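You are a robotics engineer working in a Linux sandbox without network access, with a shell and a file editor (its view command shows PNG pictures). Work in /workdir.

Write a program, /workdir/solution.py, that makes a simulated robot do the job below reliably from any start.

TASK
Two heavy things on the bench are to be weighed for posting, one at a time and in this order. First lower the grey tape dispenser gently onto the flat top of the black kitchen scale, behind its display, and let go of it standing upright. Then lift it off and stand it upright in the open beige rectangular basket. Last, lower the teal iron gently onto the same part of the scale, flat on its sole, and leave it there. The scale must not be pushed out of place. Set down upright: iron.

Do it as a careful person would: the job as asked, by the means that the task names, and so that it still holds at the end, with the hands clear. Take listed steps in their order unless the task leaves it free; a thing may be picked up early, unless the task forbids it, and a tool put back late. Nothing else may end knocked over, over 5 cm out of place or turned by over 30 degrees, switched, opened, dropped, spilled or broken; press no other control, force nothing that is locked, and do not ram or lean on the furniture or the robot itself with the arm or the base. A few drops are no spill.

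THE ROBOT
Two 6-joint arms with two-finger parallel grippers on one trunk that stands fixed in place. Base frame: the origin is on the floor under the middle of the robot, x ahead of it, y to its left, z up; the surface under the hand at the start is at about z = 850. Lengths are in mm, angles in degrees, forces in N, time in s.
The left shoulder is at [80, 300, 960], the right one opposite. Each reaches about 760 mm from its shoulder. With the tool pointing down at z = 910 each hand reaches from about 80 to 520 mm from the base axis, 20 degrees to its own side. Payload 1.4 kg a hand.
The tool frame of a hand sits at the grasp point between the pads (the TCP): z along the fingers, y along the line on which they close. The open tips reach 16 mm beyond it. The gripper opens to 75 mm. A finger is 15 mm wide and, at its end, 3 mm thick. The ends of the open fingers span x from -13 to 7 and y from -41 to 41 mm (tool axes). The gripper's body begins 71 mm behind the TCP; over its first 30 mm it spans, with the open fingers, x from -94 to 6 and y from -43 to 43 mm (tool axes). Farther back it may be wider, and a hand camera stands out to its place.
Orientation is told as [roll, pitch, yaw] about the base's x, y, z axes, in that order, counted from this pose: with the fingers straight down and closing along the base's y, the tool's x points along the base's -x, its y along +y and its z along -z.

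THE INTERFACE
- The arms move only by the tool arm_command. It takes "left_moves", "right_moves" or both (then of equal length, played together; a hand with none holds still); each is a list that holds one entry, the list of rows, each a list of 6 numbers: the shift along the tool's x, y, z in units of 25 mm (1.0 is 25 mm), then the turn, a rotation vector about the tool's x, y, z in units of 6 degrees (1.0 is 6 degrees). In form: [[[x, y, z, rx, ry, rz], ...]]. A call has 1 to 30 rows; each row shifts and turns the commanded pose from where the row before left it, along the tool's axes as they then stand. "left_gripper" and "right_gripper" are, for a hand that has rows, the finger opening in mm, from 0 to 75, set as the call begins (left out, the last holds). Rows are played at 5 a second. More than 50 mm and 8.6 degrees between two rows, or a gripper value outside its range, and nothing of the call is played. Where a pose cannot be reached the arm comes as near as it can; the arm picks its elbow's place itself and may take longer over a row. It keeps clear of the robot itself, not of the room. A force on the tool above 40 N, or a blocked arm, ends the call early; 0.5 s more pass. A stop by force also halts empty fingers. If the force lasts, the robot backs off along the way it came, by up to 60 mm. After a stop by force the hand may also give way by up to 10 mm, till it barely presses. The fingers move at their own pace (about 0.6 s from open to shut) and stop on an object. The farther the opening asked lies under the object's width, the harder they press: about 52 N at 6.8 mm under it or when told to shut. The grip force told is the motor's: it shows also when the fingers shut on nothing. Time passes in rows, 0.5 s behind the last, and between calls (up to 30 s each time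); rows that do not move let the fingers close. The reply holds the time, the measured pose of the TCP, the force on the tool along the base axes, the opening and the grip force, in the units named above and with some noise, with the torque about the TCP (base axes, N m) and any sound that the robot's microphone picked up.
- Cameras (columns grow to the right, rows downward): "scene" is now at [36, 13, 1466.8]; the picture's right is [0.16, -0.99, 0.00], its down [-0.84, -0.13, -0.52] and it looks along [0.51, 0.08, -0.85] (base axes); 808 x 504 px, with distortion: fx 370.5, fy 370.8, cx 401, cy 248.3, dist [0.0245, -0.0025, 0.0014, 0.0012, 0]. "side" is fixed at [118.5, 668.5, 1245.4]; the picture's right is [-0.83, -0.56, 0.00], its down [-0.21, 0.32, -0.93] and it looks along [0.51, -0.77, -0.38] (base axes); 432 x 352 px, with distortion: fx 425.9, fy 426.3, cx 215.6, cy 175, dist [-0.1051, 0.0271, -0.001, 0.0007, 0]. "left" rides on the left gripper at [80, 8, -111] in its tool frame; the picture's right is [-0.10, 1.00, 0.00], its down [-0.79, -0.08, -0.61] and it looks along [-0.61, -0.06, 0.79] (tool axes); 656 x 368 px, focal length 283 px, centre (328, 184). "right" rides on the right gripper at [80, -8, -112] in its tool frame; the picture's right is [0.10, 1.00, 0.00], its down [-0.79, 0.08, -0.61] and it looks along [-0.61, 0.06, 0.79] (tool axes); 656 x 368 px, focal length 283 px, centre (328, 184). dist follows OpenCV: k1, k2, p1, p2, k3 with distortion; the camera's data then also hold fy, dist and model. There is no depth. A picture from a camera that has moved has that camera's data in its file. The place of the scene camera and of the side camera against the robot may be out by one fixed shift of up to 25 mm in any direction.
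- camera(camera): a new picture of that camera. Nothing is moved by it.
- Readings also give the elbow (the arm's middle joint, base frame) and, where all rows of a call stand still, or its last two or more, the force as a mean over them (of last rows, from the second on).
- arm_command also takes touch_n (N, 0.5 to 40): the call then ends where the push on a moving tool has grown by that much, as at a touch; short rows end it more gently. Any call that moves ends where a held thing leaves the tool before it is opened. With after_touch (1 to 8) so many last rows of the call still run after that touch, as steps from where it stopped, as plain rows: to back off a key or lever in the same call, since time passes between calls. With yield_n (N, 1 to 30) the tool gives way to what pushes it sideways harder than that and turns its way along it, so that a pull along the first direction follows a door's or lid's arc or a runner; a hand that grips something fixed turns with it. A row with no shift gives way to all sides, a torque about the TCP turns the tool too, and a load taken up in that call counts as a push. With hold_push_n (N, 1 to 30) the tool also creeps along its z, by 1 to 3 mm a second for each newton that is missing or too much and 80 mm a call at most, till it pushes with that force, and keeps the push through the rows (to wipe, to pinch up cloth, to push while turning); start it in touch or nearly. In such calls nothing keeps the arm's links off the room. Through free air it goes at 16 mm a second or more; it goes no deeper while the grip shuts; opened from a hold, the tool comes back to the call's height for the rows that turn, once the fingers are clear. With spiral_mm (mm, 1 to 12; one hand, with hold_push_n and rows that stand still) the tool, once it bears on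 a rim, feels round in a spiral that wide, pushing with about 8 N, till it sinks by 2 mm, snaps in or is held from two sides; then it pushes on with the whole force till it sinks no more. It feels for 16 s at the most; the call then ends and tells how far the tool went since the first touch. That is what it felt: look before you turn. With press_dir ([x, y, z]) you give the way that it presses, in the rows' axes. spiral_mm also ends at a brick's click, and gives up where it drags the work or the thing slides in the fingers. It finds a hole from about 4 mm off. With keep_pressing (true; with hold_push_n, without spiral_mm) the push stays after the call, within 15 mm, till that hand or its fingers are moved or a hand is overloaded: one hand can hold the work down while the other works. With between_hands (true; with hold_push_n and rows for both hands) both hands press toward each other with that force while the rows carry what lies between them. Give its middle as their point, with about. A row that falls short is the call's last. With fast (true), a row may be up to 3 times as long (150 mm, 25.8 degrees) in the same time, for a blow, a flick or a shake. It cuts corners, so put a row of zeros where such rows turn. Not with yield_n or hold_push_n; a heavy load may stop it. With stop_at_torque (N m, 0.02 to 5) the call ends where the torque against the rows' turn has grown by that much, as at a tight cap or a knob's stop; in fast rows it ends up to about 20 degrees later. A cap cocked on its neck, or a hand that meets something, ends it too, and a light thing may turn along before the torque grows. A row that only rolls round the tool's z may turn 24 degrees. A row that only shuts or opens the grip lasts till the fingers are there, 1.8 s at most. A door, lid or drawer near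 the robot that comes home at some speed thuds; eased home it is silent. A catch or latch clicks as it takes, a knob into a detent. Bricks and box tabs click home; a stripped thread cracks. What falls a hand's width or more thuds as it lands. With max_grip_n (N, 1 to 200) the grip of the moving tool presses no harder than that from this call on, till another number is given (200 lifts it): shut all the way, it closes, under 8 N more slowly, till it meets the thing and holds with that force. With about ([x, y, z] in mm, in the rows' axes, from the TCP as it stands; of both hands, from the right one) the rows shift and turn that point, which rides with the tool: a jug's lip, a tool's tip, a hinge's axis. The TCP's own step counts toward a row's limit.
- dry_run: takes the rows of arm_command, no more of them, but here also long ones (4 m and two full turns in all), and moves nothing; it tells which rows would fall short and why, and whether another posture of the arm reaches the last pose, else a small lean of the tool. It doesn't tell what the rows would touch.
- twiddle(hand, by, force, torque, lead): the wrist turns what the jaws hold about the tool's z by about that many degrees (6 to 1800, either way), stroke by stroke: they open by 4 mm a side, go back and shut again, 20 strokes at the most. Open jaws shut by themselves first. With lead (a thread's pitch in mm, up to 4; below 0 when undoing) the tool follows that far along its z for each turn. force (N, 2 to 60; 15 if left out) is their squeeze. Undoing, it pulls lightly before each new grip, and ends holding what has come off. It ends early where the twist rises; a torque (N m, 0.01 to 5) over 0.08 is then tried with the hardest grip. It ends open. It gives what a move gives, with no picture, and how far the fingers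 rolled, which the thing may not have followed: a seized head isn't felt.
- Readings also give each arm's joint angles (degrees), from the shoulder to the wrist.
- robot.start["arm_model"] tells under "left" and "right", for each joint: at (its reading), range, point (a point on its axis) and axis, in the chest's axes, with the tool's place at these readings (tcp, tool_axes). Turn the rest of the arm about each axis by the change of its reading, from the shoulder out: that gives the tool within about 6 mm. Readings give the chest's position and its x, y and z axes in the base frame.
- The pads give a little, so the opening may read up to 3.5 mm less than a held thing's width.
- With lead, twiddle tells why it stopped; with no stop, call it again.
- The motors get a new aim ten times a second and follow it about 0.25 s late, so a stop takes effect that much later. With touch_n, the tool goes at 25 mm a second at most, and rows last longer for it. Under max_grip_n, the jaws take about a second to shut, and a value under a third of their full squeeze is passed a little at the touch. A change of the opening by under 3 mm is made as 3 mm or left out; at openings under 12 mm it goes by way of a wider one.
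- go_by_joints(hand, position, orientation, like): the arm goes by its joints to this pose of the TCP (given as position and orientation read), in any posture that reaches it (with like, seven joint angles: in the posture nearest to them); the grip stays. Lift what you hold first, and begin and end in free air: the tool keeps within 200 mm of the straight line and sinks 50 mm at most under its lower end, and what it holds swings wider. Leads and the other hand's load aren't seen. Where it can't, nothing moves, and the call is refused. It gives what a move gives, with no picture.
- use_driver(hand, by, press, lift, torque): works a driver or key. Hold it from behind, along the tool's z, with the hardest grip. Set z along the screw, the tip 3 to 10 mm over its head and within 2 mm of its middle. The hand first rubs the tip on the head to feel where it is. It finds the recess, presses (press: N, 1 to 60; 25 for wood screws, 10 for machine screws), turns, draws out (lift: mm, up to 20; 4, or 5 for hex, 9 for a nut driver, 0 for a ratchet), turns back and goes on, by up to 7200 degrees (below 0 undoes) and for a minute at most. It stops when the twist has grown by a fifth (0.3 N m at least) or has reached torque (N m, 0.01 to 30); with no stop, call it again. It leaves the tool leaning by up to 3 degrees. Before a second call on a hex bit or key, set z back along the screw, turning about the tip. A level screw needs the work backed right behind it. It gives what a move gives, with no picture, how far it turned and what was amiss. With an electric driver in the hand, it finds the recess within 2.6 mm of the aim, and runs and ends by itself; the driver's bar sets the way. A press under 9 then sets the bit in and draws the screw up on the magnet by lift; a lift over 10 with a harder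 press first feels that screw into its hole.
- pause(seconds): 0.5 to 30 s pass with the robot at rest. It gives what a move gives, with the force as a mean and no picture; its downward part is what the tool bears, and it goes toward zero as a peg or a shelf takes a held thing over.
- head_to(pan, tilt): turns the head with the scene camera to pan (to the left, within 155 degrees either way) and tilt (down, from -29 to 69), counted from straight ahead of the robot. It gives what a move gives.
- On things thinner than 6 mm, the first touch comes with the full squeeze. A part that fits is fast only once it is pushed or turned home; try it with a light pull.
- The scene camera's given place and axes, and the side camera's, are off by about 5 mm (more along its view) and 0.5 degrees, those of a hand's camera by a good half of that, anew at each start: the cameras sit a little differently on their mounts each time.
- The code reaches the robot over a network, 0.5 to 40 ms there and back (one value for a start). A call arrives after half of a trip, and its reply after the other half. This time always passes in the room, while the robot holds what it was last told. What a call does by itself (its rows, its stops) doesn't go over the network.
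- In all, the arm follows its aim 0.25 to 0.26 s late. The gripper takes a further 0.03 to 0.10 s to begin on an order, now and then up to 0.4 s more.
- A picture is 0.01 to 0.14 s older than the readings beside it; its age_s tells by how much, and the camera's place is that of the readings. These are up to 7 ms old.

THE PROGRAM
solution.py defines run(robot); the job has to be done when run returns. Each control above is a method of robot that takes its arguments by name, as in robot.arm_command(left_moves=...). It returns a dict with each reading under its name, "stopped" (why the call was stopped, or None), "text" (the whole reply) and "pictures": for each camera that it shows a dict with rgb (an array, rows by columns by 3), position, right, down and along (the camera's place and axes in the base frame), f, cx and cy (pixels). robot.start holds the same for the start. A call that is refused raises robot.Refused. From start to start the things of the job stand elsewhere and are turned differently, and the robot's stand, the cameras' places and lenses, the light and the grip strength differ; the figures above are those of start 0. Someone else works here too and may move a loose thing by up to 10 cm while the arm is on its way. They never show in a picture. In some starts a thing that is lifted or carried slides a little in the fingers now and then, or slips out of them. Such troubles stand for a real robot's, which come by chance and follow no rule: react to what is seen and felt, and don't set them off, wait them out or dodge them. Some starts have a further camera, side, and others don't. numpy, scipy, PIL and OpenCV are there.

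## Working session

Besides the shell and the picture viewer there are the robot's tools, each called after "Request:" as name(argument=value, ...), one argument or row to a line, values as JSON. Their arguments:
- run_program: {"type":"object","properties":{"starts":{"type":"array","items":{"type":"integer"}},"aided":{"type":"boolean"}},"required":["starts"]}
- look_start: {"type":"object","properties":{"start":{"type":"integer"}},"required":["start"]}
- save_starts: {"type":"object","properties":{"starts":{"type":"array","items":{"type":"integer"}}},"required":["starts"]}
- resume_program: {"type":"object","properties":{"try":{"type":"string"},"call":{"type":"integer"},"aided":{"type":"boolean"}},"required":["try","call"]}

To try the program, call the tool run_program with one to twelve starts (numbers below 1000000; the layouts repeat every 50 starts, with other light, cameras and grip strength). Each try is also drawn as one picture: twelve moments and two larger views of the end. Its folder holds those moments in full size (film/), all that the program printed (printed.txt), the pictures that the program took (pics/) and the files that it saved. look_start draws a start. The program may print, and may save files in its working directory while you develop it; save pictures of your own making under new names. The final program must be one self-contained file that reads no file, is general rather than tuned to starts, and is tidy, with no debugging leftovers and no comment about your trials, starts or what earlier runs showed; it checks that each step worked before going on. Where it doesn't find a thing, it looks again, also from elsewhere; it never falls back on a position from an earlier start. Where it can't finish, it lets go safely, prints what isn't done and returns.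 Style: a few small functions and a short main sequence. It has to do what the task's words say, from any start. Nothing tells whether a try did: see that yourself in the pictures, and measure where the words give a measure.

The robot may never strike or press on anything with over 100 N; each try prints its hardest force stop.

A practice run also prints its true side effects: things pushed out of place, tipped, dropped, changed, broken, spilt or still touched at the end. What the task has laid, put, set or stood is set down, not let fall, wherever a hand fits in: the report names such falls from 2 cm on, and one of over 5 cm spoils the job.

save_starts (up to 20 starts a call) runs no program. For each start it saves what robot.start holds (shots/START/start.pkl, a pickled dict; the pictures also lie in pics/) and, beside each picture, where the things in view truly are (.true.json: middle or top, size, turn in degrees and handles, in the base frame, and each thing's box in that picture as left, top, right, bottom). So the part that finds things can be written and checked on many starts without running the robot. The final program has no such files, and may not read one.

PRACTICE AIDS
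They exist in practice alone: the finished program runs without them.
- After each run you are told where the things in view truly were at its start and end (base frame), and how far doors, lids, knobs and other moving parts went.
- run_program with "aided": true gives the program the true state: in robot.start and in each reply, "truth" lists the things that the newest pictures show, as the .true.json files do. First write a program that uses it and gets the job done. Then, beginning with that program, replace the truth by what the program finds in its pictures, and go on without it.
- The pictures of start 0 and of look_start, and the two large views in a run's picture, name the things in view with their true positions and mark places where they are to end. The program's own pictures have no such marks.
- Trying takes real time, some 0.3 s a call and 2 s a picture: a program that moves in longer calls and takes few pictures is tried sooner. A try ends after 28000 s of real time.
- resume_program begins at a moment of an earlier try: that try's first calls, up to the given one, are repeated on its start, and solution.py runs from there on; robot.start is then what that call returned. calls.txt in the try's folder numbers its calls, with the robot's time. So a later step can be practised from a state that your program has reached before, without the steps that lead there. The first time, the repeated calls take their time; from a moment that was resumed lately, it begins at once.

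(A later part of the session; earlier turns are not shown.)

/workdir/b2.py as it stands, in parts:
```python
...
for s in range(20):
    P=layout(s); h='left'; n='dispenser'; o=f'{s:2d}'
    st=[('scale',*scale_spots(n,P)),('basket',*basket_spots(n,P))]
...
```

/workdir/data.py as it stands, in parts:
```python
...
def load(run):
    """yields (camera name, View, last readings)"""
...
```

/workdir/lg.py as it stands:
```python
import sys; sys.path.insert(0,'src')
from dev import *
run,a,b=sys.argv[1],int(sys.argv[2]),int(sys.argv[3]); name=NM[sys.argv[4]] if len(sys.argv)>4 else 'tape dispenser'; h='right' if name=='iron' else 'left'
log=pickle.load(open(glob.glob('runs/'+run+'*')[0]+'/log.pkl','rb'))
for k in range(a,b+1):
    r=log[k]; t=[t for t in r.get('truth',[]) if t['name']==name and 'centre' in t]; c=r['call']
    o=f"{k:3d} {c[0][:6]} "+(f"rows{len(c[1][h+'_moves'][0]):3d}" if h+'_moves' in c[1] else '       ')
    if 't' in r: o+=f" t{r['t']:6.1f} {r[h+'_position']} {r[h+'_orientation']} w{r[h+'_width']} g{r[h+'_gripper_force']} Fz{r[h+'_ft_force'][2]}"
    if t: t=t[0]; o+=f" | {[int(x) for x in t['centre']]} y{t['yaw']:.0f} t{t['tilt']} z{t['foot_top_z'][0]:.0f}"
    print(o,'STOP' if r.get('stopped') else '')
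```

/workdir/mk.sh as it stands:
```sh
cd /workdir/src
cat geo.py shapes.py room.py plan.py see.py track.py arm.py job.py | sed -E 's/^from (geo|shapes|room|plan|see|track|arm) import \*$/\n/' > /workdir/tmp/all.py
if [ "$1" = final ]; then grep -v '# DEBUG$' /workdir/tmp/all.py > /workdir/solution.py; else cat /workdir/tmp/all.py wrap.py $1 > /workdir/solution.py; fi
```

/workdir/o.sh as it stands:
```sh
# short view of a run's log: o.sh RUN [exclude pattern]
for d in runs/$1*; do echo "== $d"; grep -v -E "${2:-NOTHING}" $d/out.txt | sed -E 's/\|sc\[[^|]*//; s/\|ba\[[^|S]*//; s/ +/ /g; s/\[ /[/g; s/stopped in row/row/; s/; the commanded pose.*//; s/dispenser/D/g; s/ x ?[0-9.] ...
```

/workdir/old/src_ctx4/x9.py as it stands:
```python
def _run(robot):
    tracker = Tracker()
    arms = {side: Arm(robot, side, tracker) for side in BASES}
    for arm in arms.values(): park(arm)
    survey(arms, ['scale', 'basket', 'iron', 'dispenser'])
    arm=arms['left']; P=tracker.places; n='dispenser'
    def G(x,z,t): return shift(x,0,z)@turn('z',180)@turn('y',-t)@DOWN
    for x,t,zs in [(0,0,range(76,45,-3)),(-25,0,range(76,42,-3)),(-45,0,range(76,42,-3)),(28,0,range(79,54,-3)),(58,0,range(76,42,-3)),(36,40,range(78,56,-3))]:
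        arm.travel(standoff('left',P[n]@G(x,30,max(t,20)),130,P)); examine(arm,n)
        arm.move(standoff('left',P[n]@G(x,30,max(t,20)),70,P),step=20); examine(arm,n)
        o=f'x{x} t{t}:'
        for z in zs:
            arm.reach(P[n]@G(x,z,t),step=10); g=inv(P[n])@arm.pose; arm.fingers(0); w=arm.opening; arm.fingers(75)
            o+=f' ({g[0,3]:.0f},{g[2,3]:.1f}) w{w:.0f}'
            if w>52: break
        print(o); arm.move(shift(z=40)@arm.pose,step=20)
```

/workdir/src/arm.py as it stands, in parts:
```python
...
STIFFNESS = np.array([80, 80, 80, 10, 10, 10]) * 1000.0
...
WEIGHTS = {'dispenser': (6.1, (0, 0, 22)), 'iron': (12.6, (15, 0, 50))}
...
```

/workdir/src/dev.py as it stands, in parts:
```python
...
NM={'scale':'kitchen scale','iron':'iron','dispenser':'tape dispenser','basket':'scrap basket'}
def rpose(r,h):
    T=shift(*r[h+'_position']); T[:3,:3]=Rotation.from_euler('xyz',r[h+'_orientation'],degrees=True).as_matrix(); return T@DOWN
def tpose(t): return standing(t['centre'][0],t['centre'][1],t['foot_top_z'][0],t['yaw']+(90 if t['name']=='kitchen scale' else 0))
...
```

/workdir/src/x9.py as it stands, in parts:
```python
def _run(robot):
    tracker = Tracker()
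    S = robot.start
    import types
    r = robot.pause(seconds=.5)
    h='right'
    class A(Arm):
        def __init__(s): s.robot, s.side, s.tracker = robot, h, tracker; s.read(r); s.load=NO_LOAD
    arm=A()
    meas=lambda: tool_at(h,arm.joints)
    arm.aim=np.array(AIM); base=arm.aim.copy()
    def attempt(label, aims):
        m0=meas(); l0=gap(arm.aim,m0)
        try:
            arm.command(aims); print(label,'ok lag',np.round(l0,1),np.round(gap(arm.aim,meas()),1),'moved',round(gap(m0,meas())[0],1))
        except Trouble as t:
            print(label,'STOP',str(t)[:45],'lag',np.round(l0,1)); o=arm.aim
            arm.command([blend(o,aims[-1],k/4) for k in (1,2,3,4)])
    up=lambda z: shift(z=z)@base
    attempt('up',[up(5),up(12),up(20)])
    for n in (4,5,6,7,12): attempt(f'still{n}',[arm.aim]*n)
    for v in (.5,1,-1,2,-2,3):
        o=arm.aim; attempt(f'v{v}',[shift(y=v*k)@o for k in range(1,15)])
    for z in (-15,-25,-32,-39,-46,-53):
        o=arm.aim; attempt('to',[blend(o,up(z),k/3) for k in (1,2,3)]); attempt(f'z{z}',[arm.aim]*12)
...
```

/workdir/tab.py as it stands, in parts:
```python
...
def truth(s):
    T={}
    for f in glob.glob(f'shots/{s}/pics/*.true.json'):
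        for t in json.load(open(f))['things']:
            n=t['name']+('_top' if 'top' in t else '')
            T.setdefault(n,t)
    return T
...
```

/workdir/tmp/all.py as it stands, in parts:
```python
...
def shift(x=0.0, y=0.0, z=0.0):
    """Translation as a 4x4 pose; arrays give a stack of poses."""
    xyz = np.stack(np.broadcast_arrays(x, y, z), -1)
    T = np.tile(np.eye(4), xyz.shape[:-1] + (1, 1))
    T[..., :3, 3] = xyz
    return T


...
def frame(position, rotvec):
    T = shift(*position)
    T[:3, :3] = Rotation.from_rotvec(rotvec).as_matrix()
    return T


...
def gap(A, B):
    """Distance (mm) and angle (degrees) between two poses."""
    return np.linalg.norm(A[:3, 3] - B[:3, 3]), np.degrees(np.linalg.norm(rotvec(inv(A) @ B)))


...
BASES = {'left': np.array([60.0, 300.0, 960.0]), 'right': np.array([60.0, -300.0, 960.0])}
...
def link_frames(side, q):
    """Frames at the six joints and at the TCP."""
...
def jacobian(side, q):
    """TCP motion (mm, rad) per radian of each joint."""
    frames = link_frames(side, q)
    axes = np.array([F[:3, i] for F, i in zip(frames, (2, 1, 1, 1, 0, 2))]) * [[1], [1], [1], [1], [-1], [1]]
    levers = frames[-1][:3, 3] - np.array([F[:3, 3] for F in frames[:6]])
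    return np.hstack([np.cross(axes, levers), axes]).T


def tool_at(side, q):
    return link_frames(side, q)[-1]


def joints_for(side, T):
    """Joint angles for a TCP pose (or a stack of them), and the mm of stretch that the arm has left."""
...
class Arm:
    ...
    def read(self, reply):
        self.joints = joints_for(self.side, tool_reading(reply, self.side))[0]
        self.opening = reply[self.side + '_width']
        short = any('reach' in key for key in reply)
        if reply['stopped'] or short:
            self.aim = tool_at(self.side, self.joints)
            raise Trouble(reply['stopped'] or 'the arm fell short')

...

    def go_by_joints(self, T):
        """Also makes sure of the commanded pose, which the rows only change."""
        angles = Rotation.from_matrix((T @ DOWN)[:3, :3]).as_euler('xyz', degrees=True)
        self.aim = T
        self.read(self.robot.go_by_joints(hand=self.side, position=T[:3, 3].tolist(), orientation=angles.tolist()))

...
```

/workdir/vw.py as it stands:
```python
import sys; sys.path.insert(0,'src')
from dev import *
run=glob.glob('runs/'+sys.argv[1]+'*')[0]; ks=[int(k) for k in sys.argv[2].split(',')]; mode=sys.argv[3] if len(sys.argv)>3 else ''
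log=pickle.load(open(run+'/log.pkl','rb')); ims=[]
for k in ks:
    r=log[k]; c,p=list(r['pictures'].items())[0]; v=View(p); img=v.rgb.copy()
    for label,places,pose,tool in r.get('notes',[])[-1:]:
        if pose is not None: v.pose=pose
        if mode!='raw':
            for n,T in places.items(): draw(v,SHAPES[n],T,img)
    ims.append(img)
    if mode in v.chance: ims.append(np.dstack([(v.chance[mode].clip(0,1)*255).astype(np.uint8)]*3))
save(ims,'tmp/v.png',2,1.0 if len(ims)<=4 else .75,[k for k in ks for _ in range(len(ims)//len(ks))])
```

Request:
resume_program(
  try="018_start8",
  call=75,
)

```text
start 8: the program ran to its end; ended at 203 s after 16 calls; force stops 0; side effects: iron is still touched; picture: runs/021_start8/film.png
truly, at the start (base frame, mm): tape dispenser middle [435.0, 243.0, 886.0], turned 132.0 degrees; kitchen scale pan top [478.0, 0.0, 868.0], turned -90.0 degrees; scrap basket top [710.0, 120.0, 856.0], turned 113.0 degrees; iron middle [542.0, -292.0, 926.0], turned 146.0 degrees; felt square middle [442.0, 438.0, 851.0], its own corners [[350.0, 548.0, 851.0], [331.0, 352.0, 851.0], [528.0, 332.0, 852.0], [548.0, 528.0, 851.0]], 100% lying open; iron heat dial middle [530.0, -284.0, 929.0], turned to 0.0 degrees (shut 0.0, open 270.0); kitchen scale tare button middle [374.0, -55.0, 869.0], slid to -0.0 (shut 0.0, open 2.0); kitchen scale middle [460.0, 0.0, 859.0], turned -90.0 degrees; foil board middle [170.0, -650.0, 852.0], turned -180.0 degrees; tailors chalk drawer middle [536.0, 47.0, 688.0], slid to 0.0 (shut 0.0, open 382.0); linen square middle [715.0, 436.0, 851.0], its own corners [[606.0, 533.0, 852.0], [615.0, 338.0, 851.0], [812.0, 346.0, 853.0], [803.0, 540.0, 853.0]], 100% lying open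; scrap basket middle [710.0, 120.0, 885.0], turned 113.0 degrees
truly, at the end (base frame, mm): tape dispenser middle [721.0, 126.0, 892.0], turned 124.0 degrees; kitchen scale pan top [478.0, 0.0, 868.0], turned -90.0 degrees; iron middle [488.0, 63.0, 1037.0], turned -91.0 degrees; iron heat dial middle [487.0, 47.0, 1037.0], turned to 0.0 degrees (shut 0.0, open 270.0); kitchen scale middle [460.0, 0.0, 859.0], turned -90.0 degrees; kitchen scale tare button middle [374.0, -55.0, 869.0], slid to -0.0 (shut 0.0, open 2.0); scrap basket middle [710.0, 120.0, 885.0], turned 113.0 degrees; felt square middle [442.0, 438.0, 851.0], its own corners [[350.0, 548.0, 851.0], [331.0, 352.0, 851.0], [528.0, 332.0, 852.0], [548.0, 528.0, 851.0]], 100% lying open; drum carder crank middle [546.0, 720.0, 996.0], turned to 0.0 degrees (shut 0.0, open 360.0); tailors chalk drawer middle [536.0, 47.0, 688.0], slid to 0.0 (shut 0.0, open 382.0)
truly, parts that move: iron heat dial turns from 0 (shut) to 270 (open) degrees: 0 at the start, 0 to 0 on the way, 0 at the end; kitchen scale tare button slides from 0 (shut) to 2 (open) mm: -0 at the start, -0 to -0 on the way, -0 at the end; tailors chalk drawer slides from 0 (shut) to 382 (open) mm: 0 at the start, 0 to 0 on the way, 0 at the end; embossing mill crank turns from 0 (shut) to 1080 (open) degrees: 0 at the start, 0 to 0 on the way, 0 at the end; embossing mill bed slides from 0 (shut) to 200 (open) mm: 0 at the start, 0 to 0 on the way, 0 at the end; embossing mill pattern roll turns from 0 (shut) to 360 (open) degrees: 0 at the start, 0 to 0 on the way, 0 at the end; big beads drawer slides from 0 (shut) to 382 (open) mm: 0 at the start, 0 to 0 on the way, 0 at the end; drum carder drum turns from 0 (shut) to 360 (open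) degrees: 0 at the start, 0 to 0 on the way, 0 at the end
```

```bash
cd /workdir && cat runs/021_start8/out.txt | grep -v '!!'
```

```text
up ok lag [66.7 13. ] [64.3 12.7] moved 21.8
still4 ok lag [64.3 12.7] [64.5 12.7] moved 0.2
still5 ok lag [64.5 12.7] [64.5 12.7] moved 0.1
still6 ok lag [64.5 12.7] [64.4 12.7] moved 0.1
still7 ok lag [64.4 12.7] [64.3 12.7] moved 0.1
still12 ok lag [64.3 12.7] [64.4 12.7] moved 0.2
v0.5 ok lag [64.4 12.7] [66.1 12.6] moved 6.7
v1 ok lag [66.1 12.6] [65.6 12.6] moved 15.3
v-1 ok lag [65.6 12.6] [77.6 14. ] moved 17.2
v2 ok lag [77.6 14. ] [67.  12.6] moved 27.5
v-2 ok lag [67.  12.6] [78.  14.5] moved 28.0
v3 STOP the arm fell short lag [78.  14.5]
to STOP the arm fell short lag [19.   3.8]
Traceback (most recent call last):
  File "solution.py", line 1212, in attempt
    arm.command(aims); print(label,'ok lag',np.round(l0,1),np.round(gap(arm.aim,meas()),1),'moved',round(gap(m0,meas())[0],1))
    ~~~~~~~~~~~^^^^^^
  File "solution.py", line 842, in command
    self.read(self.robot.arm_command(**{self.side + '_moves': [rows[first:first + 30]]}, **options))
    ~~~~~~~~~^^^^^^^^^^^^^^^^^^^^^^^^^^^^^^^^^^^^^^^^^^^^^^^^^^^^^^^^^^^^^^^^^^^^^^^^^^^^^^^^^^^^^^^
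  File "solution.py", line 817, in read
    raise Trouble(reply['stopped'] or 'the arm fell short')
<run_path>.Trouble: the arm fell short

During handling of the above exception, another exception occurred:

Traceback (most recent call last):
  File "solution.py", line 1195, in run
    try: _run(_spy)
         ~~~~^^^^^^
  File "solution.py", line 1222, in _run
    o=arm.aim; attempt('to',[blend(o,up(z),k/3) for k in (1,2,3)]); attempt(f'z{z}',[arm.aim]*12)
               ~~~~~~~^^^^^^^^^^^^^^^^^^^^^^^^^^^^^^^^^^^^^^^^^^^^
  File "solution.py", line 1215, in attempt
    arm.command([blend(o,aims[-1],k/4) for k in (1,2,3,4)])
    ~~~~~~~~~~~^^^^^^^^^^^^^^^^^^^^^^^^^^^^^^^^^^^^^^^^^^^^
  File "solution.py", line 842, in command
    self.read(self.robot.arm_command(**{self.side + '_moves': [rows[first:first + 30]]}, **options))
    ~~~~~~~~~^^^^^^^^^^^^^^^^^^^^^^^^^^^^^^^^^^^^^^^^^^^^^^^^^^^^^^^^^^^^^^^^^^^^^^^^^^^^^^^^^^^^^^^
  File "solution.py", line 817, in read
    raise Trouble(reply['stopped'] or 'the arm fell short')
<run_path>.Trouble: the arm fell short
END 202.7
```

```bash
cd /workdir && python - <<'EOF'
import sys; sys.path.insert(0,'/workdir/src')
from dev import *
log=pickle.load(open('runs/018_start8/log.pkl','rb')); h='right'; aim=rpose(log[0],h)
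for k,r in enumerate(log[1:75],1):
    c=r['call']
    if c[0]=='go_by_joints' and c[1]['hand']==h: aim=rpose({h+'_position':c[1]['position'],h+'_orientation':c[1]['orientation']},h)
    if h+'_moves' in c[1]:
        for row in c[1][h+'_moves'][0]: aim=aim@frame(np.array(row[:3])*25,np.radians(np.array(row[3:])*6))
print(gap(aim,rpose(log[74],h)),joints_for(h,aim))
s=open('src/x9.py').read()
s=s[:s.index('AIM=[')]+'AIM='+repr(aim.tolist())+'\n'
s=s.replace("attempt('up',[up(5),up(12),up(20)])","attempt('up',[up(3),up(6),up(8)])").replace("(.5,1,-1,2,-2,3)","(-.3,.3,-.6,.6,-1,1,-2,2)").replace("(-15,-25,-32,-39,-46,-53)","(-10,-20,-27,-34,-41,-48)")
open('src/x9.py','w').write(s)
EOF
sh mk.sh x9.py
```

```text
(np.float64(89.94726397314614), np.float64(16.88108399115822)) (array([18. , 11.3, 81.8, 31.4,  2. , -7.2]), np.float64(88.41373754546572))
```

Request:
resume_program(
  try="018_start8",
  call=74,
)

```text
start 8: the program ran to its end; ended at 226 s after 27 calls; force stops 0; side effects: iron is still touched; picture: runs/022_start8/film.png
truly, at the start (base frame, mm): tape dispenser middle [435.0, 243.0, 886.0], turned 132.0 degrees; kitchen scale pan top [478.0, 0.0, 868.0], turned -90.0 degrees; scrap basket top [710.0, 120.0, 856.0], turned 113.0 degrees; iron middle [542.0, -292.0, 926.0], turned 146.0 degrees; felt square middle [442.0, 438.0, 851.0], its own corners [[350.0, 548.0, 851.0], [331.0, 352.0, 851.0], [528.0, 332.0, 852.0], [548.0, 528.0, 851.0]], 100% lying open; iron heat dial middle [530.0, -284.0, 929.0], turned to 0.0 degrees (shut 0.0, open 270.0); kitchen scale tare button middle [374.0, -55.0, 869.0], slid to -0.0 (shut 0.0, open 2.0); kitchen scale middle [460.0, 0.0, 859.0], turned -90.0 degrees; foil board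 middle [170.0, -650.0, 852.0], turned -180.0 degrees; tailors chalk drawer middle [536.0, 47.0, 688.0], slid to 0.0 (shut 0.0, open 382.0); linen square middle [715.0, 436.0, 851.0], its own corners [[606.0, 533.0, 852.0], [615.0, 338.0, 851.0], [812.0, 346.0, 853.0], [803.0, 540.0, 853.0]], 100% lying open; scrap basket middle [710.0, 120.0, 885.0], turned 113.0 degrees
truly, at the end (base frame, mm): tape dispenser middle [721.0, 126.0, 892.0], turned 124.0 degrees; kitchen scale pan top [478.0, 0.0, 868.0], turned -90.0 degrees; scrap basket top [710.0, 120.0, 856.0], turned 113.0 degrees; iron middle [507.0, -148.0, 939.0], turned -153.0 degrees; iron heat dial middle [494.0, -155.0, 940.0], turned to 0.0 degrees (shut 0.0, open 270.0); kitchen scale tare button middle [374.0, -55.0, 869.0], slid to -0.0 (shut 0.0, open 2.0); kitchen scale middle [460.0, 0.0, 859.0], turned -90.0 degrees; felt square middle [442.0, 438.0, 851.0], its own corners [[350.0, 548.0, 851.0], [331.0, 352.0, 851.0], [528.0, 332.0, 852.0], [548.0, 528.0, 851.0]], 100% lying open; tailors chalk drawer middle [536.0, 47.0, 688.0], slid to 0.0 (shut 0.0, open 382.0); drum carder crank middle [546.0, 720.0, 996.0], turned to 0.0 degrees (shut 0.0, open 360.0); scrap basket middle [710.0, 120.0, 885.0], turned 113.0 degrees
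truly, parts that move: iron heat dial turns from 0 (shut) to 270 (open) degrees: 0 at the start, 0 to 0 on the way, 0 at the end; kitchen scale tare button slides from 0 (shut) to 2 (open) mm: -0 at the start, -0 to -0 on the way, -0 at the end; tailors chalk drawer slides from 0 (shut) to 382 (open) mm: 0 at the start, 0 to 0 on the way, 0 at the end; embossing mill crank turns from 0 (shut) to 1080 (open) degrees: 0 at the start, 0 to 0 on the way, 0 at the end; embossing mill bed slides from 0 (shut) to 200 (open) mm: 0 at the start, 0 to 0 on the way, 0 at the end; embossing mill pattern roll turns from 0 (shut) to 360 (open) degrees: 0 at the start, 0 to 0 on the way, 0 at the end; big beads drawer slides from 0 (shut) to 382 (open) mm: 0 at the start, 0 to 0 on the way, 0 at the end; drum carder drum turns from 0 (shut) to 360 (open) degrees: 0 at the start, 0 to 0 on the way, 0 at the end
```

```bash
cd /workdir && cat runs/022_start8/out.txt | grep -v '!!' | head -40
```

```text
up ok lag [90.1 16.9] [89.3 16.7] moved 8.6
still4 ok lag [89.3 16.7] [89.  16.6] moved 0.3
still5 ok lag [89.  16.6] [88.7 16.6] moved 0.2
still6 ok lag [88.7 16.6] [89.  16.6] moved 0.3
still7 ok lag [89.  16.6] [88.7 16.5] moved 0.3
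still12 ok lag [88.7 16.5] [88.2 16.5] moved 0.5
v-0.3 ok lag [88.2 16.5] [87.7 16.7] moved 2.4
v0.3 ok lag [87.7 16.7] [88.  16.6] moved 2.2
v-0.6 ok lag [88.  16.6] [86.6 16.5] moved 4.6
v0.6 ok lag [86.6 16.5] [87.8 16.5] moved 4.3
v-1 ok lag [87.8 16.5] [86.9 16.6] moved 9.6
v1 ok lag [86.9 16.6] [88.2 16.6] moved 9.9
v-2 ok lag [88.2 16.6] [85.7 16.5] moved 23.8
v2 ok lag [85.7 16.5] [85.3 16.1] moved 23.9
to ok lag [85.3 16.1] [83.2 16.4] moved 15.6
z-10 ok lag [83.2 16.4] [83.5 16.5] moved 0.3
to ok lag [83.5 16.5] [84.5 16.4] moved 11.1
z-20 ok lag [84.5 16.4] [84.6 16.4] moved 0.2
to ok lag [84.6 16.4] [84.7 16.5] moved 7.0
z-27 ok lag [84.7 16.5] [85.  16.5] moved 0.4
to ok lag [85.  16.5] [85.7 16.6] moved 7.4
z-34 ok lag [85.7 16.6] [86.1 16.6] moved 0.3
to ok lag [86.1 16.6] [86.  16.5] moved 6.8
z-41 ok lag [86.  16.5] [86.1 16.4] moved 0.2
to ok lag [86.1 16.4] [80.1 15.4] moved 3.7
z-48 ok lag [80.1 15.4] [80.2 15.4] moved 0.5
END 225.5
```

```bash
cd /workdir && python - <<'EOF'
import sys; sys.path.insert(0,'/workdir/src')
from dev import *
log=pickle.load(open('runs/020_start3/log.pkl','rb')); h='left'; aim=rpose(log[0],h)
for k,r in enumerate(log[1:88],1):
    c=r['call']
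    if c[0]=='go_by_joints' and c[1]['hand']==h: aim=rpose({h+'_position':c[1]['position'],h+'_orientation':c[1]['orientation']},h)
    if h+'_moves' in c[1]:
        for row in c[1][h+'_moves'][0]: aim=aim@frame(np.array(row[:3])*25,np.radians(np.array(row[3:])*6))
s=open('src/x9.py').read()
s=s[:s.index("    attempt('up'")].replace("h='right'","h='left'")
s=s.replace("round(gap(m0,meas())[0],1))","round(gap(m0,meas())[0],1),'dq',np.round(joints_for(h,arm.aim)[0]-arm.joints,2).tolist())")
s+='''    attempt('still12',[arm.aim]*12)
    for k in range(5):
        o=arm.aim; attempt('up3rows',[shift(z=1.5*j)@o for j in (1,2,3)])
    attempt('still12',[arm.aim]*12)
    for n in (4,5,6,7,8,12):
        o=arm.aim; attempt(f'up{n}rows',[shift(z=3*(j+1)/n)@o for j in range(n)])
    for n,d in ((7,10),(7,20),(12,-10)):
        o=arm.aim; attempt(f'up{n}rows {d}',[shift(z=d*(j+1)/n)@o for j in range(n)])
'''
s+='AIM='+repr(aim.tolist())+'\n'
open('src/x9.py','w').write(s)
EOF
sh mk.sh x9.py
```

```text
(no output)
```

Request:
resume_program(
  try="020_start3",
  call=87,
)

```text
start 3: the program ran to its end; ended at 234 s after 17 calls; force stops 0; side effects: tape is still touched; picture: runs/023_start3/film.png
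truly, at the start (base frame, mm): tape dispenser middle [352.0, 125.0, 886.0], turned -96.0 degrees; kitchen scale pan top [478.0, -50.0, 868.0], turned -90.0 degrees; scrap basket top [687.0, 166.0, 856.0], turned -13.0 degrees; iron middle [462.0, -304.0, 926.0], turned -140.0 degrees; felt square middle [442.0, 388.0, 851.0], its own corners [[350.0, 498.0, 851.0], [331.0, 302.0, 851.0], [528.0, 282.0, 852.0], [548.0, 478.0, 851.0]], 100% lying open; iron heat dial middle [450.0, -314.0, 929.0], turned to 0.0 degrees (shut 0.0, open 270.0); kitchen scale tare button middle [374.0, -105.0, 869.0], slid to -0.0 (shut 0.0, open 2.0); kitchen scale middle [460.0, -50.0, 859.0], turned -90.0 degrees; scrap basket middle [687.0, 166.0, 885.0], turned -13.0 degrees; tailors chalk drawer middle [536.0, -3.0, 688.0], slid to 0.0 (shut 0.0, open 382.0); linen square middle [715.0, 386.0, 851.0], its own corners [[606.0, 483.0, 852.0], [615.0, 288.0, 851.0], [812.0, 296.0, 853.0], [803.0, 490.0, 853.0]], 100% lying open; drum carder crank middle [546.0, 670.0, 996.0], turned to 0.0 degrees (shut 0.0, open 360.0)
truly, at the end (base frame, mm): tape dispenser middle [691.0, 164.0, 1029.0], turned 166.0 degrees; kitchen scale pan top [478.0, -50.0, 868.0], turned -90.0 degrees; scrap basket top [687.0, 166.0, 856.0], turned -13.0 degrees; iron middle [464.0, -301.0, 926.0], turned -140.0 degrees; scrap basket middle [687.0, 166.0, 885.0], turned -13.0 degrees; linen square middle [715.0, 386.0, 851.0], its own corners [[606.0, 483.0, 852.0], [615.0, 288.0, 851.0], [812.0, 296.0, 853.0], [803.0, 490.0, 853.0]], 100% lying open; foil board middle [170.0, -700.0, 852.0], turned -180.0 degrees; iron heat dial middle [453.0, -311.0, 929.0], turned to 0.0 degrees (shut 0.0, open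 270.0); embossing mill crank middle [50.0, -783.0, 1001.0], turned to 0.0 degrees (shut 0.0, open 1080.0); kitchen scale middle [460.0, -50.0, 859.0], turned -90.0 degrees; felt square middle [442.0, 388.0, 851.0], its own corners [[350.0, 498.0, 851.0], [331.0, 302.0, 851.0], [528.0, 282.0, 852.0], [548.0, 478.0, 851.0]], 100% lying open; tailors chalk drawer middle [536.0, -3.0, 688.0], slid to 0.0 (shut 0.0, open 382.0); foil board middle [-70.0, -700.0, 852.0], turned -180.0 degrees; kitchen scale tare button middle [374.0, -105.0, 869.0], slid to -0.0 (shut 0.0, open 2.0); embossing mill bed middle [150.0, -900.0, 885.0], slid to 0.0 (shut 0.0, open 200.0)
truly, parts that move: iron heat dial turns from 0 (shut) to 270 (open) degrees: 0 at the start, 0 to 0 on the way, 0 at the end; kitchen scale tare button slides from 0 (shut) to 2 (open) mm: -0 at the start, -0 to -0 on the way, -0 at the end; tailors chalk drawer slides from 0 (shut) to 382 (open) mm: 0 at the start, 0 to 0 on the way, 0 at the end; drum carder crank turns from 0 (shut) to 360 (open) degrees: 0 at the start, 0 to 0 on the way, 0 at the end; drum carder drum turns from 0 (shut) to 360 (open) degrees: 0 at the start, 0 to 0 on the way, 0 at the end; embossing mill crank turns from 0 (shut) to 1080 (open) degrees: 0 at the start, 0 to 0 on the way, 0 at the end; embossing mill bed slides from 0 (shut) to 200 (open) mm: 0 at the start, 0 to 0 on the way, 0 at the end; big beads drawer slides from 0 (shut) to 382 (open) mm: 0 at the start, 0 to 0 on the way, 0 at the end
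```

```bash
cd /workdir && cat runs/023*/out.txt | grep -v '!!' | head -24
```

```text
still12 ok lag [79.5 12.3] [79.4 12.3] moved 0.2 dq [0.19, -4.02, -1.33, -6.94, -0.4, 0.29]
up3rows ok lag [79.4 12.3] [83.6 12.3] moved 0.2 dq [0.17, -3.92, -2.47, -5.89, -0.39, 0.29]
up3rows ok lag [83.6 12.3] [82.2 12.1] moved 5.8 dq [0.13, -3.83, -2.49, -5.76, -0.36, 0.27]
up3rows ok lag [82.2 12.1] [80.4 12.1] moved 6.3 dq [0.12, -3.72, -2.27, -6.09, -0.25, 0.26]
up3rows ok lag [80.4 12.1] [76.9 11.7] moved 8.0 dq [0.2, -3.4, -2.31, -5.97, -0.42, 0.31]
up3rows ok lag [76.9 11.7] [76.6 11.8] moved 4.8 dq [0.17, -3.3, -2.35, -6.13, -0.39, 0.29]
still12 ok lag [76.6 11.8] [76.2 11.7] moved 0.4 dq [0.17, -3.24, -2.43, -6.01, -0.39, 0.29]
up4rows ok lag [76.2 11.7] [74.  11.6] moved 5.3 dq [0.15, -3.0, -2.39, -6.19, -0.37, 0.28]
up5rows ok lag [74.  11.6] [71.  11.4] moved 6.1 dq [0.11, -2.86, -2.09, -6.44, -0.34, 0.26]
up6rows ok lag [71.  11.4] [66.9 11. ] moved 7.4 dq [0.31, -2.65, -1.8, -6.53, -0.42, 0.31]
up7rows ok lag [66.9 11. ] [68.1 11.2] moved 3.0 dq [0.08, -2.5, -2.18, -6.51, -0.31, 0.24]
up8rows ok lag [68.1 11.2] [64.7 10.8] moved 6.5 dq [0.09, -2.17, -2.23, -6.38, -0.32, 0.25]
up12rows ok lag [64.7 10.8] [64.3 10.7] moved 3.4 dq [0.14, -1.97, -2.57, -6.14, -0.36, 0.27]
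up7rows 10 ok lag [64.3 10.7] [60.9 10.4] moved 13.3 dq [0.12, -1.75, -2.45, -6.19, -0.34, 0.26]
up7rows 20 ok lag [60.9 10.4] [60.1 10.3] moved 20.5 dq [0.12, -1.22, -3.51, -5.55, -0.34, 0.27]
up12rows -10 ok lag [60.1 10.3] [77.6 12.3] moved 28.1 dq [0.13, -3.51, -2.08, -6.69, -0.35, 0.26]
END 234.4
```

```bash
cd /workdir && python - <<'EOF'
s=open('src/x9.py').read()
aim=s[s.index('AIM=['):]
s=s[:s.index("    attempt('still12'")]
s+='''    def lift(n,d,rest=0):
        q=joints_for(h,arm.aim)[0]; attempt(f'n{n}+{rest} d{d}',[tool_at(h,q-np.array([0,1,1,2,0,0])*d*(j+1)/n) for j in range(n)]+[tool_at(h,q-np.array([0,1,1,2,0,0])*d)]*rest)
    for k in range(4): lift(3,.25)
    attempt('still12',[arm.aim]*12)
    for n,d,rest in ((4,.1,0),(5,.1,0),(3,.3,3),(3,.3,8),(7,1,0),(7,.5,0),(7,.25,0),(6,.1,0),(7,.1,0),(12,.1,0),(12,.5,0)): lift(n,d,rest)
'''+aim
open('src/x9.py','w').write(s)
EOF
sh mk.sh x9.py
```

```text
(no output)
```

Request:
resume_program(
  try="020_start3",
  call=87,
)

```text
start 3: the program ran to its end; ended at 212 s after 6 calls; force stops 0; side effects: tape is still touched; picture: runs/024_start3/film.png
truly, at the start (base frame, mm): tape dispenser middle [352.0, 125.0, 886.0], turned -96.0 degrees; kitchen scale pan top [478.0, -50.0, 868.0], turned -90.0 degrees; scrap basket top [687.0, 166.0, 856.0], turned -13.0 degrees; iron middle [462.0, -304.0, 926.0], turned -140.0 degrees; felt square middle [442.0, 388.0, 851.0], its own corners [[350.0, 498.0, 851.0], [331.0, 302.0, 851.0], [528.0, 282.0, 852.0], [548.0, 478.0, 851.0]], 100% lying open; iron heat dial middle [450.0, -314.0, 929.0], turned to 0.0 degrees (shut 0.0, open 270.0); kitchen scale tare button middle [374.0, -105.0, 869.0], slid to -0.0 (shut 0.0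, open 2.0); kitchen scale middle [460.0, -50.0, 859.0], turned -90.0 degrees; scrap basket middle [687.0, 166.0, 885.0], turned -13.0 degrees; tailors chalk drawer middle [536.0, -3.0, 688.0], slid to 0.0 (shut 0.0, open 382.0); linen square middle [715.0, 386.0, 851.0], its own corners [[606.0, 483.0, 852.0], [615.0, 288.0, 851.0], [812.0, 296.0, 853.0], [803.0, 490.0, 853.0]], 100% lying open; drum carder crank middle [546.0, 670.0, 996.0], turned to 0.0 degrees (shut 0.0, open 360.0)
truly, at the end (base frame, mm): tape dispenser middle [680.0, 165.0, 973.0], turned 166.0 degrees; kitchen scale pan top [478.0, -50.0, 868.0], turned -90.0 degrees; scrap basket top [686.0, 166.0, 856.0], turned -13.0 degrees; iron middle [464.0, -301.0, 926.0], turned -140.0 degrees; scrap basket middle [686.0, 166.0, 885.0], turned -13.0 degrees; linen square middle [715.0, 386.0, 851.0], its own corners [[606.0, 483.0, 852.0], [615.0, 288.0, 851.0], [812.0, 296.0, 853.0], [803.0, 490.0, 853.0]], 100% lying open; foil board middle [170.0, -700.0, 852.0], turned -180.0 degrees; kitchen scale middle [460.0, -50.0, 859.0], turned -90.0 degrees; iron heat dial middle [453.0, -311.0, 929.0], turned to 0.0 degrees (shut 0.0, open 270.0); felt square middle [442.0, 388.0, 851.0], its own corners [[350.0, 498.0, 851.0], [331.0, 302.0, 851.0], [528.0, 282.0, 852.0], [548.0, 478.0, 851.0]], 100% lying open; embossing mill crank middle [50.0, -783.0, 1001.0], turned to 0.0 degrees (shut 0.0, open 1080.0); tailors chalk drawer middle [536.0, -3.0, 688.0], slid to 0.0 (shut 0.0, open 382.0); kitchen scale tare button middle [374.0, -105.0, 869.0], slid to -0.0 (shut 0.0, open 2.0); foil board middle [-70.0, -700.0, 852.0], turned -180.0 degrees; embossing mill bed middle [150.0, -900.0, 885.0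], slid to 0.0 (shut 0.0, open 200.0)
truly, parts that move: iron heat dial turns from 0 (shut) to 270 (open) degrees: 0 at the start, 0 to 0 on the way, 0 at the end; kitchen scale tare button slides from 0 (shut) to 2 (open) mm: -0 at the start, -0 to -0 on the way, -0 at the end; tailors chalk drawer slides from 0 (shut) to 382 (open) mm: 0 at the start, 0 to 0 on the way, 0 at the end; drum carder crank turns from 0 (shut) to 360 (open) degrees: 0 at the start, 0 to 0 on the way, 0 at the end; embossing mill crank turns from 0 (shut) to 1080 (open) degrees: 0 at the start, 0 to 0 on the way, 0 at the end; embossing mill bed slides from 0 (shut) to 200 (open) mm: 0 at the start, 0 to 0 on the way, 0 at the end
```

```bash
cd /workdir && cat runs/024*/out.txt | grep -v '!!' | head -24
```

```text
n3+0 d0.25 ok lag [79.5 12.3] [83.2 12.7] moved 3.0 dq [0.24, -4.06, -1.75, -6.88, -0.46, 0.27]
n3+0 d0.25 STOP stopped in row 3 (left hand): the arm was blo lag [83.2 12.7]
n3+0 d0.25 STOP stopped in row 3 (left hand): the arm was blo lag [42.9  5.1]
Traceback (most recent call last):
  File "solution.py", line 1212, in attempt
    arm.command(aims); print(label,'ok lag',np.round(l0,1),np.round(gap(arm.aim,meas()),1),'moved',round(gap(m0,meas())[0],1),'dq',np.round(joints_for(h,arm.aim)[0]-arm.joints,2).tolist())
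    ~~~~~~~~~~~^^^^^^
  File "solution.py", line 842, in command
    self.read(self.robot.arm_command(**{self.side + '_moves': [rows[first:first + 30]]}, **options))
    ~~~~~~~~~^^^^^^^^^^^^^^^^^^^^^^^^^^^^^^^^^^^^^^^^^^^^^^^^^^^^^^^^^^^^^^^^^^^^^^^^^^^^^^^^^^^^^^^
  File "solution.py", line 817, in read
    raise Trouble(reply['stopped'] or 'the arm fell short')
<run_path>.Trouble: stopped in row 3 (left hand): the arm was blocked; the commanded pose is now the measured one

During handling of the above exception, another exception occurred:

Traceback (most recent call last):
  File "solution.py", line 1195, in run
    try: _run(_spy)
         ~~~~^^^^^^
  File "solution.py", line 1219, in _run
    for k in range(4): lift(3,.25)
                       ~~~~^^^^^^^
  File "solution.py", line 1218, in lift
```

```bash
cd /workdir && cat > lag2.py <<'EOF'
import sys; sys.path.insert(0,'src')
from dev import *
from arm import STIFFNESS
for run,h,ks,W in (('020_start3','left',(87,129,131,170,210,212),6.1),('020_start0','left',(74,76,77,117,119,120),6.1),('020_start0','right',(142,143,150,187,192,193,194),12.6),('020_start58','right',(109,),12.6)):
    log=pickle.load(open('runs/'+run+'/log.pkl','rb')); aim=rpose(log[0],h)
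    for k,r in enumerate(log[1:],1):
        c=r['call']
        if c[0]=='go_by_joints' and c[1]['hand']==h: aim=rpose({h+'_position':c[1]['position'],h+'_orientation':c[1]['orientation']},h)
        if h+'_moves' in c[1]:
            for row in c[1][h+'_moves'][0]: aim=aim@frame(np.array(row[:3])*25,np.radians(np.array(row[3:])*6))
            m=rpose(r,h)
            if r['stopped']: aim=m
            if k in ks:
                q=joints_for(h,m)[0]; J=jacobian(h,q); C=J@np.diag(1/STIFFNESS)@J.T
                print(run[4:],k,'lag',(aim-m)[:3,3],round(gap(aim,m)[0],1),'F',r[h+'_ft_force'],'M',r[h+'_moment'],'sag',(C[:3,2]*W).round(0),'maxC',np.linalg.eigvalsh(C[:3,:3]).max().round(1),'dq',joints_for(h,aim)[0]-q)
EOF
python lag2.py
```

```text
start3 87 lag [18.5 -2.3 77.4] 79.7 F [8.5, -1.9, -5.7] M [0.04, 0.11, 0.07] sag [23. -5. 61.] maxC 11.8 dq [ 0.2 -4.1 -1.3 -6.9 -0.4  0.3]
start3 129 lag [18.8 -2.1 75. ] 77.4 F [3.5, -1.0, -6.6] M [0.04, 0.11, 0.07] sag [23. -5. 60.] maxC 11.7 dq [ 0.3 -3.9 -1.2 -7.  -0.4  0.2]
start3 131 lag [18.1 -0.7 80.3] 82.3 F [5.1, -1.7, -5.9] M [0.01, 0.09, 0.03] sag [23. -5. 61.] maxC 11.7 dq [ 0.3 -4.3 -1.4 -7.  -0.2  0.4]
start3 170 lag [19.3 -2.4 77. ] 79.4 F [8.5, -2.6, -5.3] M [0.03, 0.13, 0.01] sag [23. -5. 62.] maxC 11.9 dq [ 0.3 -3.7 -1.7 -7.  -0.5  0.3]
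start3 210 lag [19.1 -1.7 76.1] 78.4 F [8.2, -1.7, -4.6] M [0.02, 0.14, 0.06] sag [23. -5. 61.] maxC 11.8 dq [ 0.4 -3.8 -1.5 -7.1 -0.6  0.2]
start3 212 lag [17.9 -1.8 78.9] 80.9 F [8.1, -1.5, -4.8] M [0.05, 0.13, 0.07] sag [23. -5. 62.] maxC 11.8 dq [ 0.3 -3.9 -1.7 -6.9 -0.4  0.4]
start0 74 lag [16.9  0.3 86.5] 88.2 F [12.0, -4.4, -5.1] M [0.07, 0.26, -0.08] sag [21. -4. 66.] maxC 12.2 dq [ 0.1 -4.  -1.7 -7.8  1.4 -0.1]
start0 76 lag [15.2 -2.9 88.4] 89.8 F [9.4, -2.1, -5.8] M [0.03, 0.25, -0.03] sag [20. -3. 67.] maxC 12.2 dq [-0.1 -4.  -2.1 -7.7  1.   0.5]
start0 77 lag [14.8 -3.2 91.4] 92.7 F [3.8, -1.2, -7.7] M [-0.01, 0.15, 0.05] sag [20. -3. 68.] maxC 12.2 dq [ 0.  -4.1 -2.8 -6.6  0.2  0.3]
start0 117 lag [18.7  0.  83.2] 85.3 F [8.4, -2.3, -4.8] M [-0.01, 0.21, -0.01] sag [22. -3. 63.] maxC 11.8 dq [ 0.1 -4.  -1.7 -7.3  1.3 -0. ]
start0 119 lag [15.9 -4.4 87. ] 88.5 F [9.7, -2.7, -4.7] M [-0.05, 0.26, -0.02] sag [21. -4. 67.] maxC 12.2 dq [-0.2 -4.  -1.7 -8.1  1.   0.3]
start0 120 lag [15.8 -5.5 89.5] 91.1 F [6.7, -2.0, -5.9] M [0.03, 0.23, 0.04] sag [21. -4. 67.] maxC 12.2 dq [-0.2 -4.1 -1.8 -8.2  0.5 -0.1]
start0 142 lag [14.9 11.1 94.3] 96.1 F [8.4, -2.3, -9.8] M [-0.17, 0.31, -0.1] sag [ 28.   6. 103.] maxC 9.0 dq [ 0.3 -4.8 -2.3 -8.8  6.   1.2]
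start0 143 lag [  7.6  12.4 114.8] 115.7 F [-3.3, 1.8, -15.2] M [0.11, -0.13, 0.06] sag [ 23.   8. 103.] maxC 8.8 dq [ 0.2 -6.1 -3.5 -8.6  5.7  2.1]
start0 150 lag [-39.  -26.7 -81.7] 94.4 F [-6.3, -3.1, 9.2] M [-0.16, -0.12, -0.21] sag [35. 24. 98.] maxC 9.6 dq [-0.1  3.9  3.7  9.3 -4.2 -1.7]
start0 187 lag [ 4.1 16.7 85.8] 87.5 F [5.4, 0.4, -10.0] M [0.11, -0.03, -0.03] sag [14. 22. 82.] maxC 7.5 dq [-0.  -4.7 -3.4 -5.   7.3  0.2]
start0 192 lag [ 3.7 16.7 92.7] 94.2 F [1.1, -0.3, -14.6] M [0.2, 0.0, -0.01] sag [13. 22. 83.] maxC 7.6 dq [ 0.1 -5.7 -2.8 -6.   6.7  0.7]
start0 193 lag [ 2.6 15.6 95.4] 96.7 F [0.5, 0.4, -14.7] M [0.16, -0.05, -0.04] sag [13. 22. 83.] maxC 7.5 dq [ 0.  -6.1 -2.7 -6.2  6.8  0.8]
start0 194 lag [ 3.9 17.3 86.6] 88.4 F [9.8, 1.9, -8.7] M [0.1, 0.15, -0.06] sag [15. 23. 84.] maxC 7.7 dq [ 0.1 -5.4 -2.1 -6.7  6.8  0.2]
start58 109 lag [31.  11.4 88.8] 94.7 F [-0.3, -1.1, -14.5] M [0.02, 0.13, -0.04] sag [38. 12. 72.] maxC 8.6 dq [ 0.1 -4.8 -3.7 -8.9  1.  -0.4]
```

```bash
cd /workdir && cat > fr.py <<'EOF'
import sys; sys.path.insert(0,'src')
from dev import *
from arm import STIFFNESS, WEIGHTS
D=[]
for run in sorted(glob.glob('runs/0*')):
    if not ('017'<=run[5:8]<='020' or run[5:8]>='025'): continue
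    try: log=pickle.load(open(run+'/log.pkl','rb'))
    except Exception: continue
    for h in BASES:
        aim=rpose(log[0],h); truth={}; qprev=joints_for(h,aim)[0]; sync=False
        for k,r in enumerate(log[1:],1):
            c=r.get('call'); truth.update({t['name']:t for t in r.get('truth',[]) if 'centre' in t})
            if c[0]=='go_by_joints' and c[1]['hand']==h: aim=rpose({h+'_position':c[1]['position'],h+'_orientation':c[1]['orientation']},h); sync=True
            if h+'_moves' in c[1]:
                Q=[joints_for(h,aim)[0]]
                for row in c[1][h+'_moves'][0]: aim=aim@frame(np.array(row[:3])*25,np.radians(np.array(row[3:])*6)); Q.append(joints_for(h,aim)[0])
                m=rpose(r,h); q=joints_for(h,m)[0]; Q=np.array(Q)
                if r['stopped']: aim=m; sync=False
                elif sync and len(Q)>7:
                    w=r[h+'_width']; name='iron' if h=='right' else 'dispenser'; t=truth.get(NM[name]); load=None
                    if w>70 and m[2,3]>905: load=(0,np.zeros(3))
                    elif 10<w<70 and t and t['foot_top_z'][0]>874: load=(WEIGHTS[name][0],np.array(t['centre'])+(0,0,-14 if name=='dispenser' else -26)-m[:3,3]+ (np.array([np.cos(np.radians(t['yaw'])),np.sin(np.radians(t['yaw'])),0])*15 if name=='iron' else 0))
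                    if load:
                        W,arm=load; tau=jacobian(h,q).T@np.r_[0,0,W,np.cross(arm*W,(0,0,1))]
                        F=link_frames(h,q); J=jacobian(h,q); tau1=J.T@np.r_[0,0,1,0,0,0]
                        last=Q[-1]-Q[-7]; mono=np.abs(np.diff(Q[-7:],axis=0)).sum(0)
                        ok=(np.abs(last)>1.2)&(mono<1.1*np.abs(last))
                        D.append((run[5:],k,h,W,q,Q[-1]-q,np.sign(last)*ok,tau,tau1))
            if 't' in r: qprev=joints_for(h,rpose(r,h))[0]
pickle.dump(D,open('tmp/fr.pkl','wb')); print(len(D))
np.set_printoptions(precision=2)
for j in range(6):
    R=[(d[3],d[4],d[5][j],d[6][j],d[7][j]/1000,d[8][j]/1000,d[0]) for d in D if d[6][j]]
    y=np.array([r[2] for r in R]); s=np.array([r[3] for r in R]); tau=np.array([r[4] for r in R]); t1=np.array([r[5] for r in R]); W=np.array([r[0] for r in R])
    K=STIFFNESS[j]/1000
    X=np.c_[np.degrees(tau/K),np.degrees(t1/K),np.ones(len(y)),s,s*np.abs(np.degrees(t1/K)),s*np.abs(np.degrees(tau/K))]
    w=np.ones(len(y))
    for it in range(10):
        b=np.linalg.lstsq(X*w[:,None],y*w,rcond=1e-6)[0]; res=y-X@b; w=1/np.sqrt(1+(res/.25)**2)
    print(j,'n',len(y),'loaded',(W>0).sum(),'sag,own,const | f0,f_own,f_load',b,'mad',np.median(np.abs(res)).round(2),'loaded mad',np.median(np.abs(res[W>0])).round(2), 'max',np.abs(res).max().round(1))
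    if j in(1,2,3): print('   by run',{n:round(float(np.median((res*s)[[r[6]==n for r in R]])),2) for n in sorted({r[6] for r in R})})
EOF
python fr.py
```

```text
193
0 n 108 loaded 3 sag,own,const | f0,f_own,f_load [ 0.    0.   -0.    0.23  0.    0.  ] mad 0.07 loaded mad 0.05 max 0.4
1 n 127 loaded 25 sag,own,const | f0,f_own,f_load [0.98 0.59 0.08 0.08 2.04 0.04] mad 0.13 loaded mad 0.1 max 1.9
   by run {'018_start8': -0.02, '019_start19': 0.14, '020_start0': -0.02, '020_start3': 0.02, '020_start58': -0.04}
2 n 139 loaded 39 sag,own,const | f0,f_own,f_load [ 1.03 -2.12 -0.65  0.18  0.99 -0.01] mad 0.22 loaded mad 0.22 max 3.1
   by run {'018_start8': -0.04, '019_start19': -0.04, '020_start0': -0.02, '020_start3': 0.02, '020_start58': 0.02}
3 n 138 loaded 39 sag,own,const | f0,f_own,f_load [1.01 0.17 0.11 0.38 0.11 0.01] mad 0.2 loaded mad 0.16 max 4.6
   by run {'018_start8': -0.1, '019_start19': 0.68, '020_start0': 0.07, '020_start3': -0.01, '020_start58': -0.05}
4 n 99 loaded 16 sag,own,const | f0,f_own,f_load [ 1.06  0.25 -0.02  0.34  0.19  0.02] mad 0.11 loaded mad 0.11 max 0.6
5 n 103 loaded 15 sag,own,const | f0,f_own,f_load [ 0.36 -1.06 -0.01  0.34 -0.99  0.45] mad 0.12 loaded mad 0.15 max 0.5
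```

```bash
cd /workdir && sh o.sh 020_start58 | grep -E "iron|survey" | tail -18 | head -12; python lg.py 020_start58 82 104 iron | cut -c1-140 | grep -v "^... head"; python vw.py 020_start58 84,86,98,101
```

```text
 8 18.9 survey |ir[-2 -2 0]0 |di[-5 8 0]0
 25 58.6 survey |ir[6 -19 0]-0 |di[13 -9 0]-0
 50 111.1 survey |ir[4 -18 0]-0 |di[8 -13 0]-0
 82 181.3 survey |ir[1 -15 0]-0 |di[9 -12 0]-0
PLAN right iron ['scale'] 0.09 [15.9 1 120.8] 33 spot [18 -0] -95
 84 186.5 examine iron m0.56 n166 |ir[3 -12 0]-0 z850 t0
 86 189.6 examine iron m0.26 n227 |ir[-66 28 0]-2 z850 t0
 89 194.6 held iron m0.26 n227 w29 grip[15.9 0.9 119.4] rot[-0 0 -0] seen |ir[-66 30 -2]-4 z850 t0
 98 211.3 survey |ir[-28 11 0]-0 |di[9 -9 0]-0
PLAN right iron ['scale'] 0.09 [14.7 -0 120.5] 40 spot [18 0] -95
100 216.7 examine iron m0.37 n198 |ir[-25 9 0]-1 z850 t0
102 219.7 examine iron m0.31 n233 |ir[-22 6 0]-1 z850 t0
 82 camera         | [542, -292, 926] y146 t0 z850 
 83 arm_co rows 19 t 186.5 [469.6, -241.7, 1068.4] [-8.8, -39.5, -29.0] w75.0 g0.0 Fz-4.0 | [542, -292, 926] y146 t0 z850 
 84 camera         | [542, -292, 926] y146 t0 z850 
 85 arm_co rows 11 t 189.6 [514.0, -265.9, 1012.4] [-6.2, -31.1, -32.5] w75.0 g0.1 Fz-2.1 | [611, -333, 926] y148 t0 z850 
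 86 camera         | [611, -333, 926] y148 t0 z850 
 87 arm_co rows 14 t 193.1 [534.8, -289.5, 957.1] [-7.3, -30.7, -31.1] w75.0 g0.1 Fz1.9 | [611, -333, 926] y148 t0 z850 
 88 arm_co rows  3 t 194.6 [535.5, -290.2, 956.1] [-6.3, -30.4, -32.2] w28.8 g59.6 Fz2.8 | [612, -333, 926] y149 t0 z850 
 89 camera         | [612, -333, 926] y149 t0 z850 
 90 arm_co rows  4 t 196.0 [536.4, -290.7, 959.2] [-6.2, -30.9, -32.0] w28.8 g60.6 Fz-7.4 | [612, -333, 926] y150 t0 z850 
 91 arm_co rows 11 t 198.4 [556.2, -294.6, 1032.2] [-2.8, -38.7, -34.8] w0.0 g46.0 Fz-0.9 | [606, -332, 926] y149 t0 z850 STOP
 92 arm_co rows  3 t 199.6 [556.2, -294.6, 1032.3] [-2.8, -38.7, -34.8] w0.0 g46.3 Fz0.6 | [606, -332, 926] y149 t0 z850 
 93 arm_co rows  3 t 201.1 [555.8, -294.7, 1032.3] [-2.8, -38.6, -34.7] w75.0 g0.0 Fz-1.8 | [606, -332, 926] y149 t0 z850 
 94 arm_co rows 18 t 205.2 [473.0, -226.1, 1106.1] [-3.3, -54.5, -33.3] w75.0 g0.0 Fz2.9 | [606, -332, 926] y149 t0 z850 
 95 arm_co rows 19 t 209.6 [257.6, -520.1, 1072.3] [1.8, -19.0, -51.2] w75.0 g0.1 Fz1.3 | [606, -332, 926] y149 t0 z850 
 96 go_by_         t 210.3 [251.3, -519.3, 1076.0] [0.1, -19.2, -50.2] w75.0 g0.1 Fz0.8 | [606, -332, 926] y149 t0 z850 
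 98 camera         | [606, -332, 926] y149 t0 z850 
 99 arm_co rows 19 t 216.7 [499.7, -264.0, 1059.9] [1.5, -38.8, -32.6] w75.0 g0.1 Fz-3.4 | [606, -332, 926] y149 t0 z850 
100 camera         | [606, -332, 926] y149 t0 z850 
101 arm_co rows 11 t 219.7 [541.9, -290.5, 1006.8] [1.2, -39.6, -32.8] w75.0 g0.2 Fz1.2 | [606, -332, 926] y149 t0 z850 
102 camera         | [606, -332, 926] y149 t0 z850 
103 arm_co rows 15 t 223.5 [581.0, -316.6, 960.4] [1.4, -40.4, -33.2] w75.0 g0.0 Fz-0.4 | [606, -332, 926] y149 t0 z850 
104 arm_co rows  3 t 225.0 [580.3, -318.5, 959.9] [0.9, -40.4, -33.1] w28.3 g60.2 Fz0.0 | [607, -332, 926] y149 t0 z850 Traceback (most recent call last):
  File "/workdir/vw.py", line 6, in <module>
    r=log[k]; c,p=list(r['pictures'].items())[0]; v=View(p); img=v.rgb.copy()
                  ~~~~~~~~~~~~~~~~~~~~~~~~~~~^^^
IndexError: list index out of range
```

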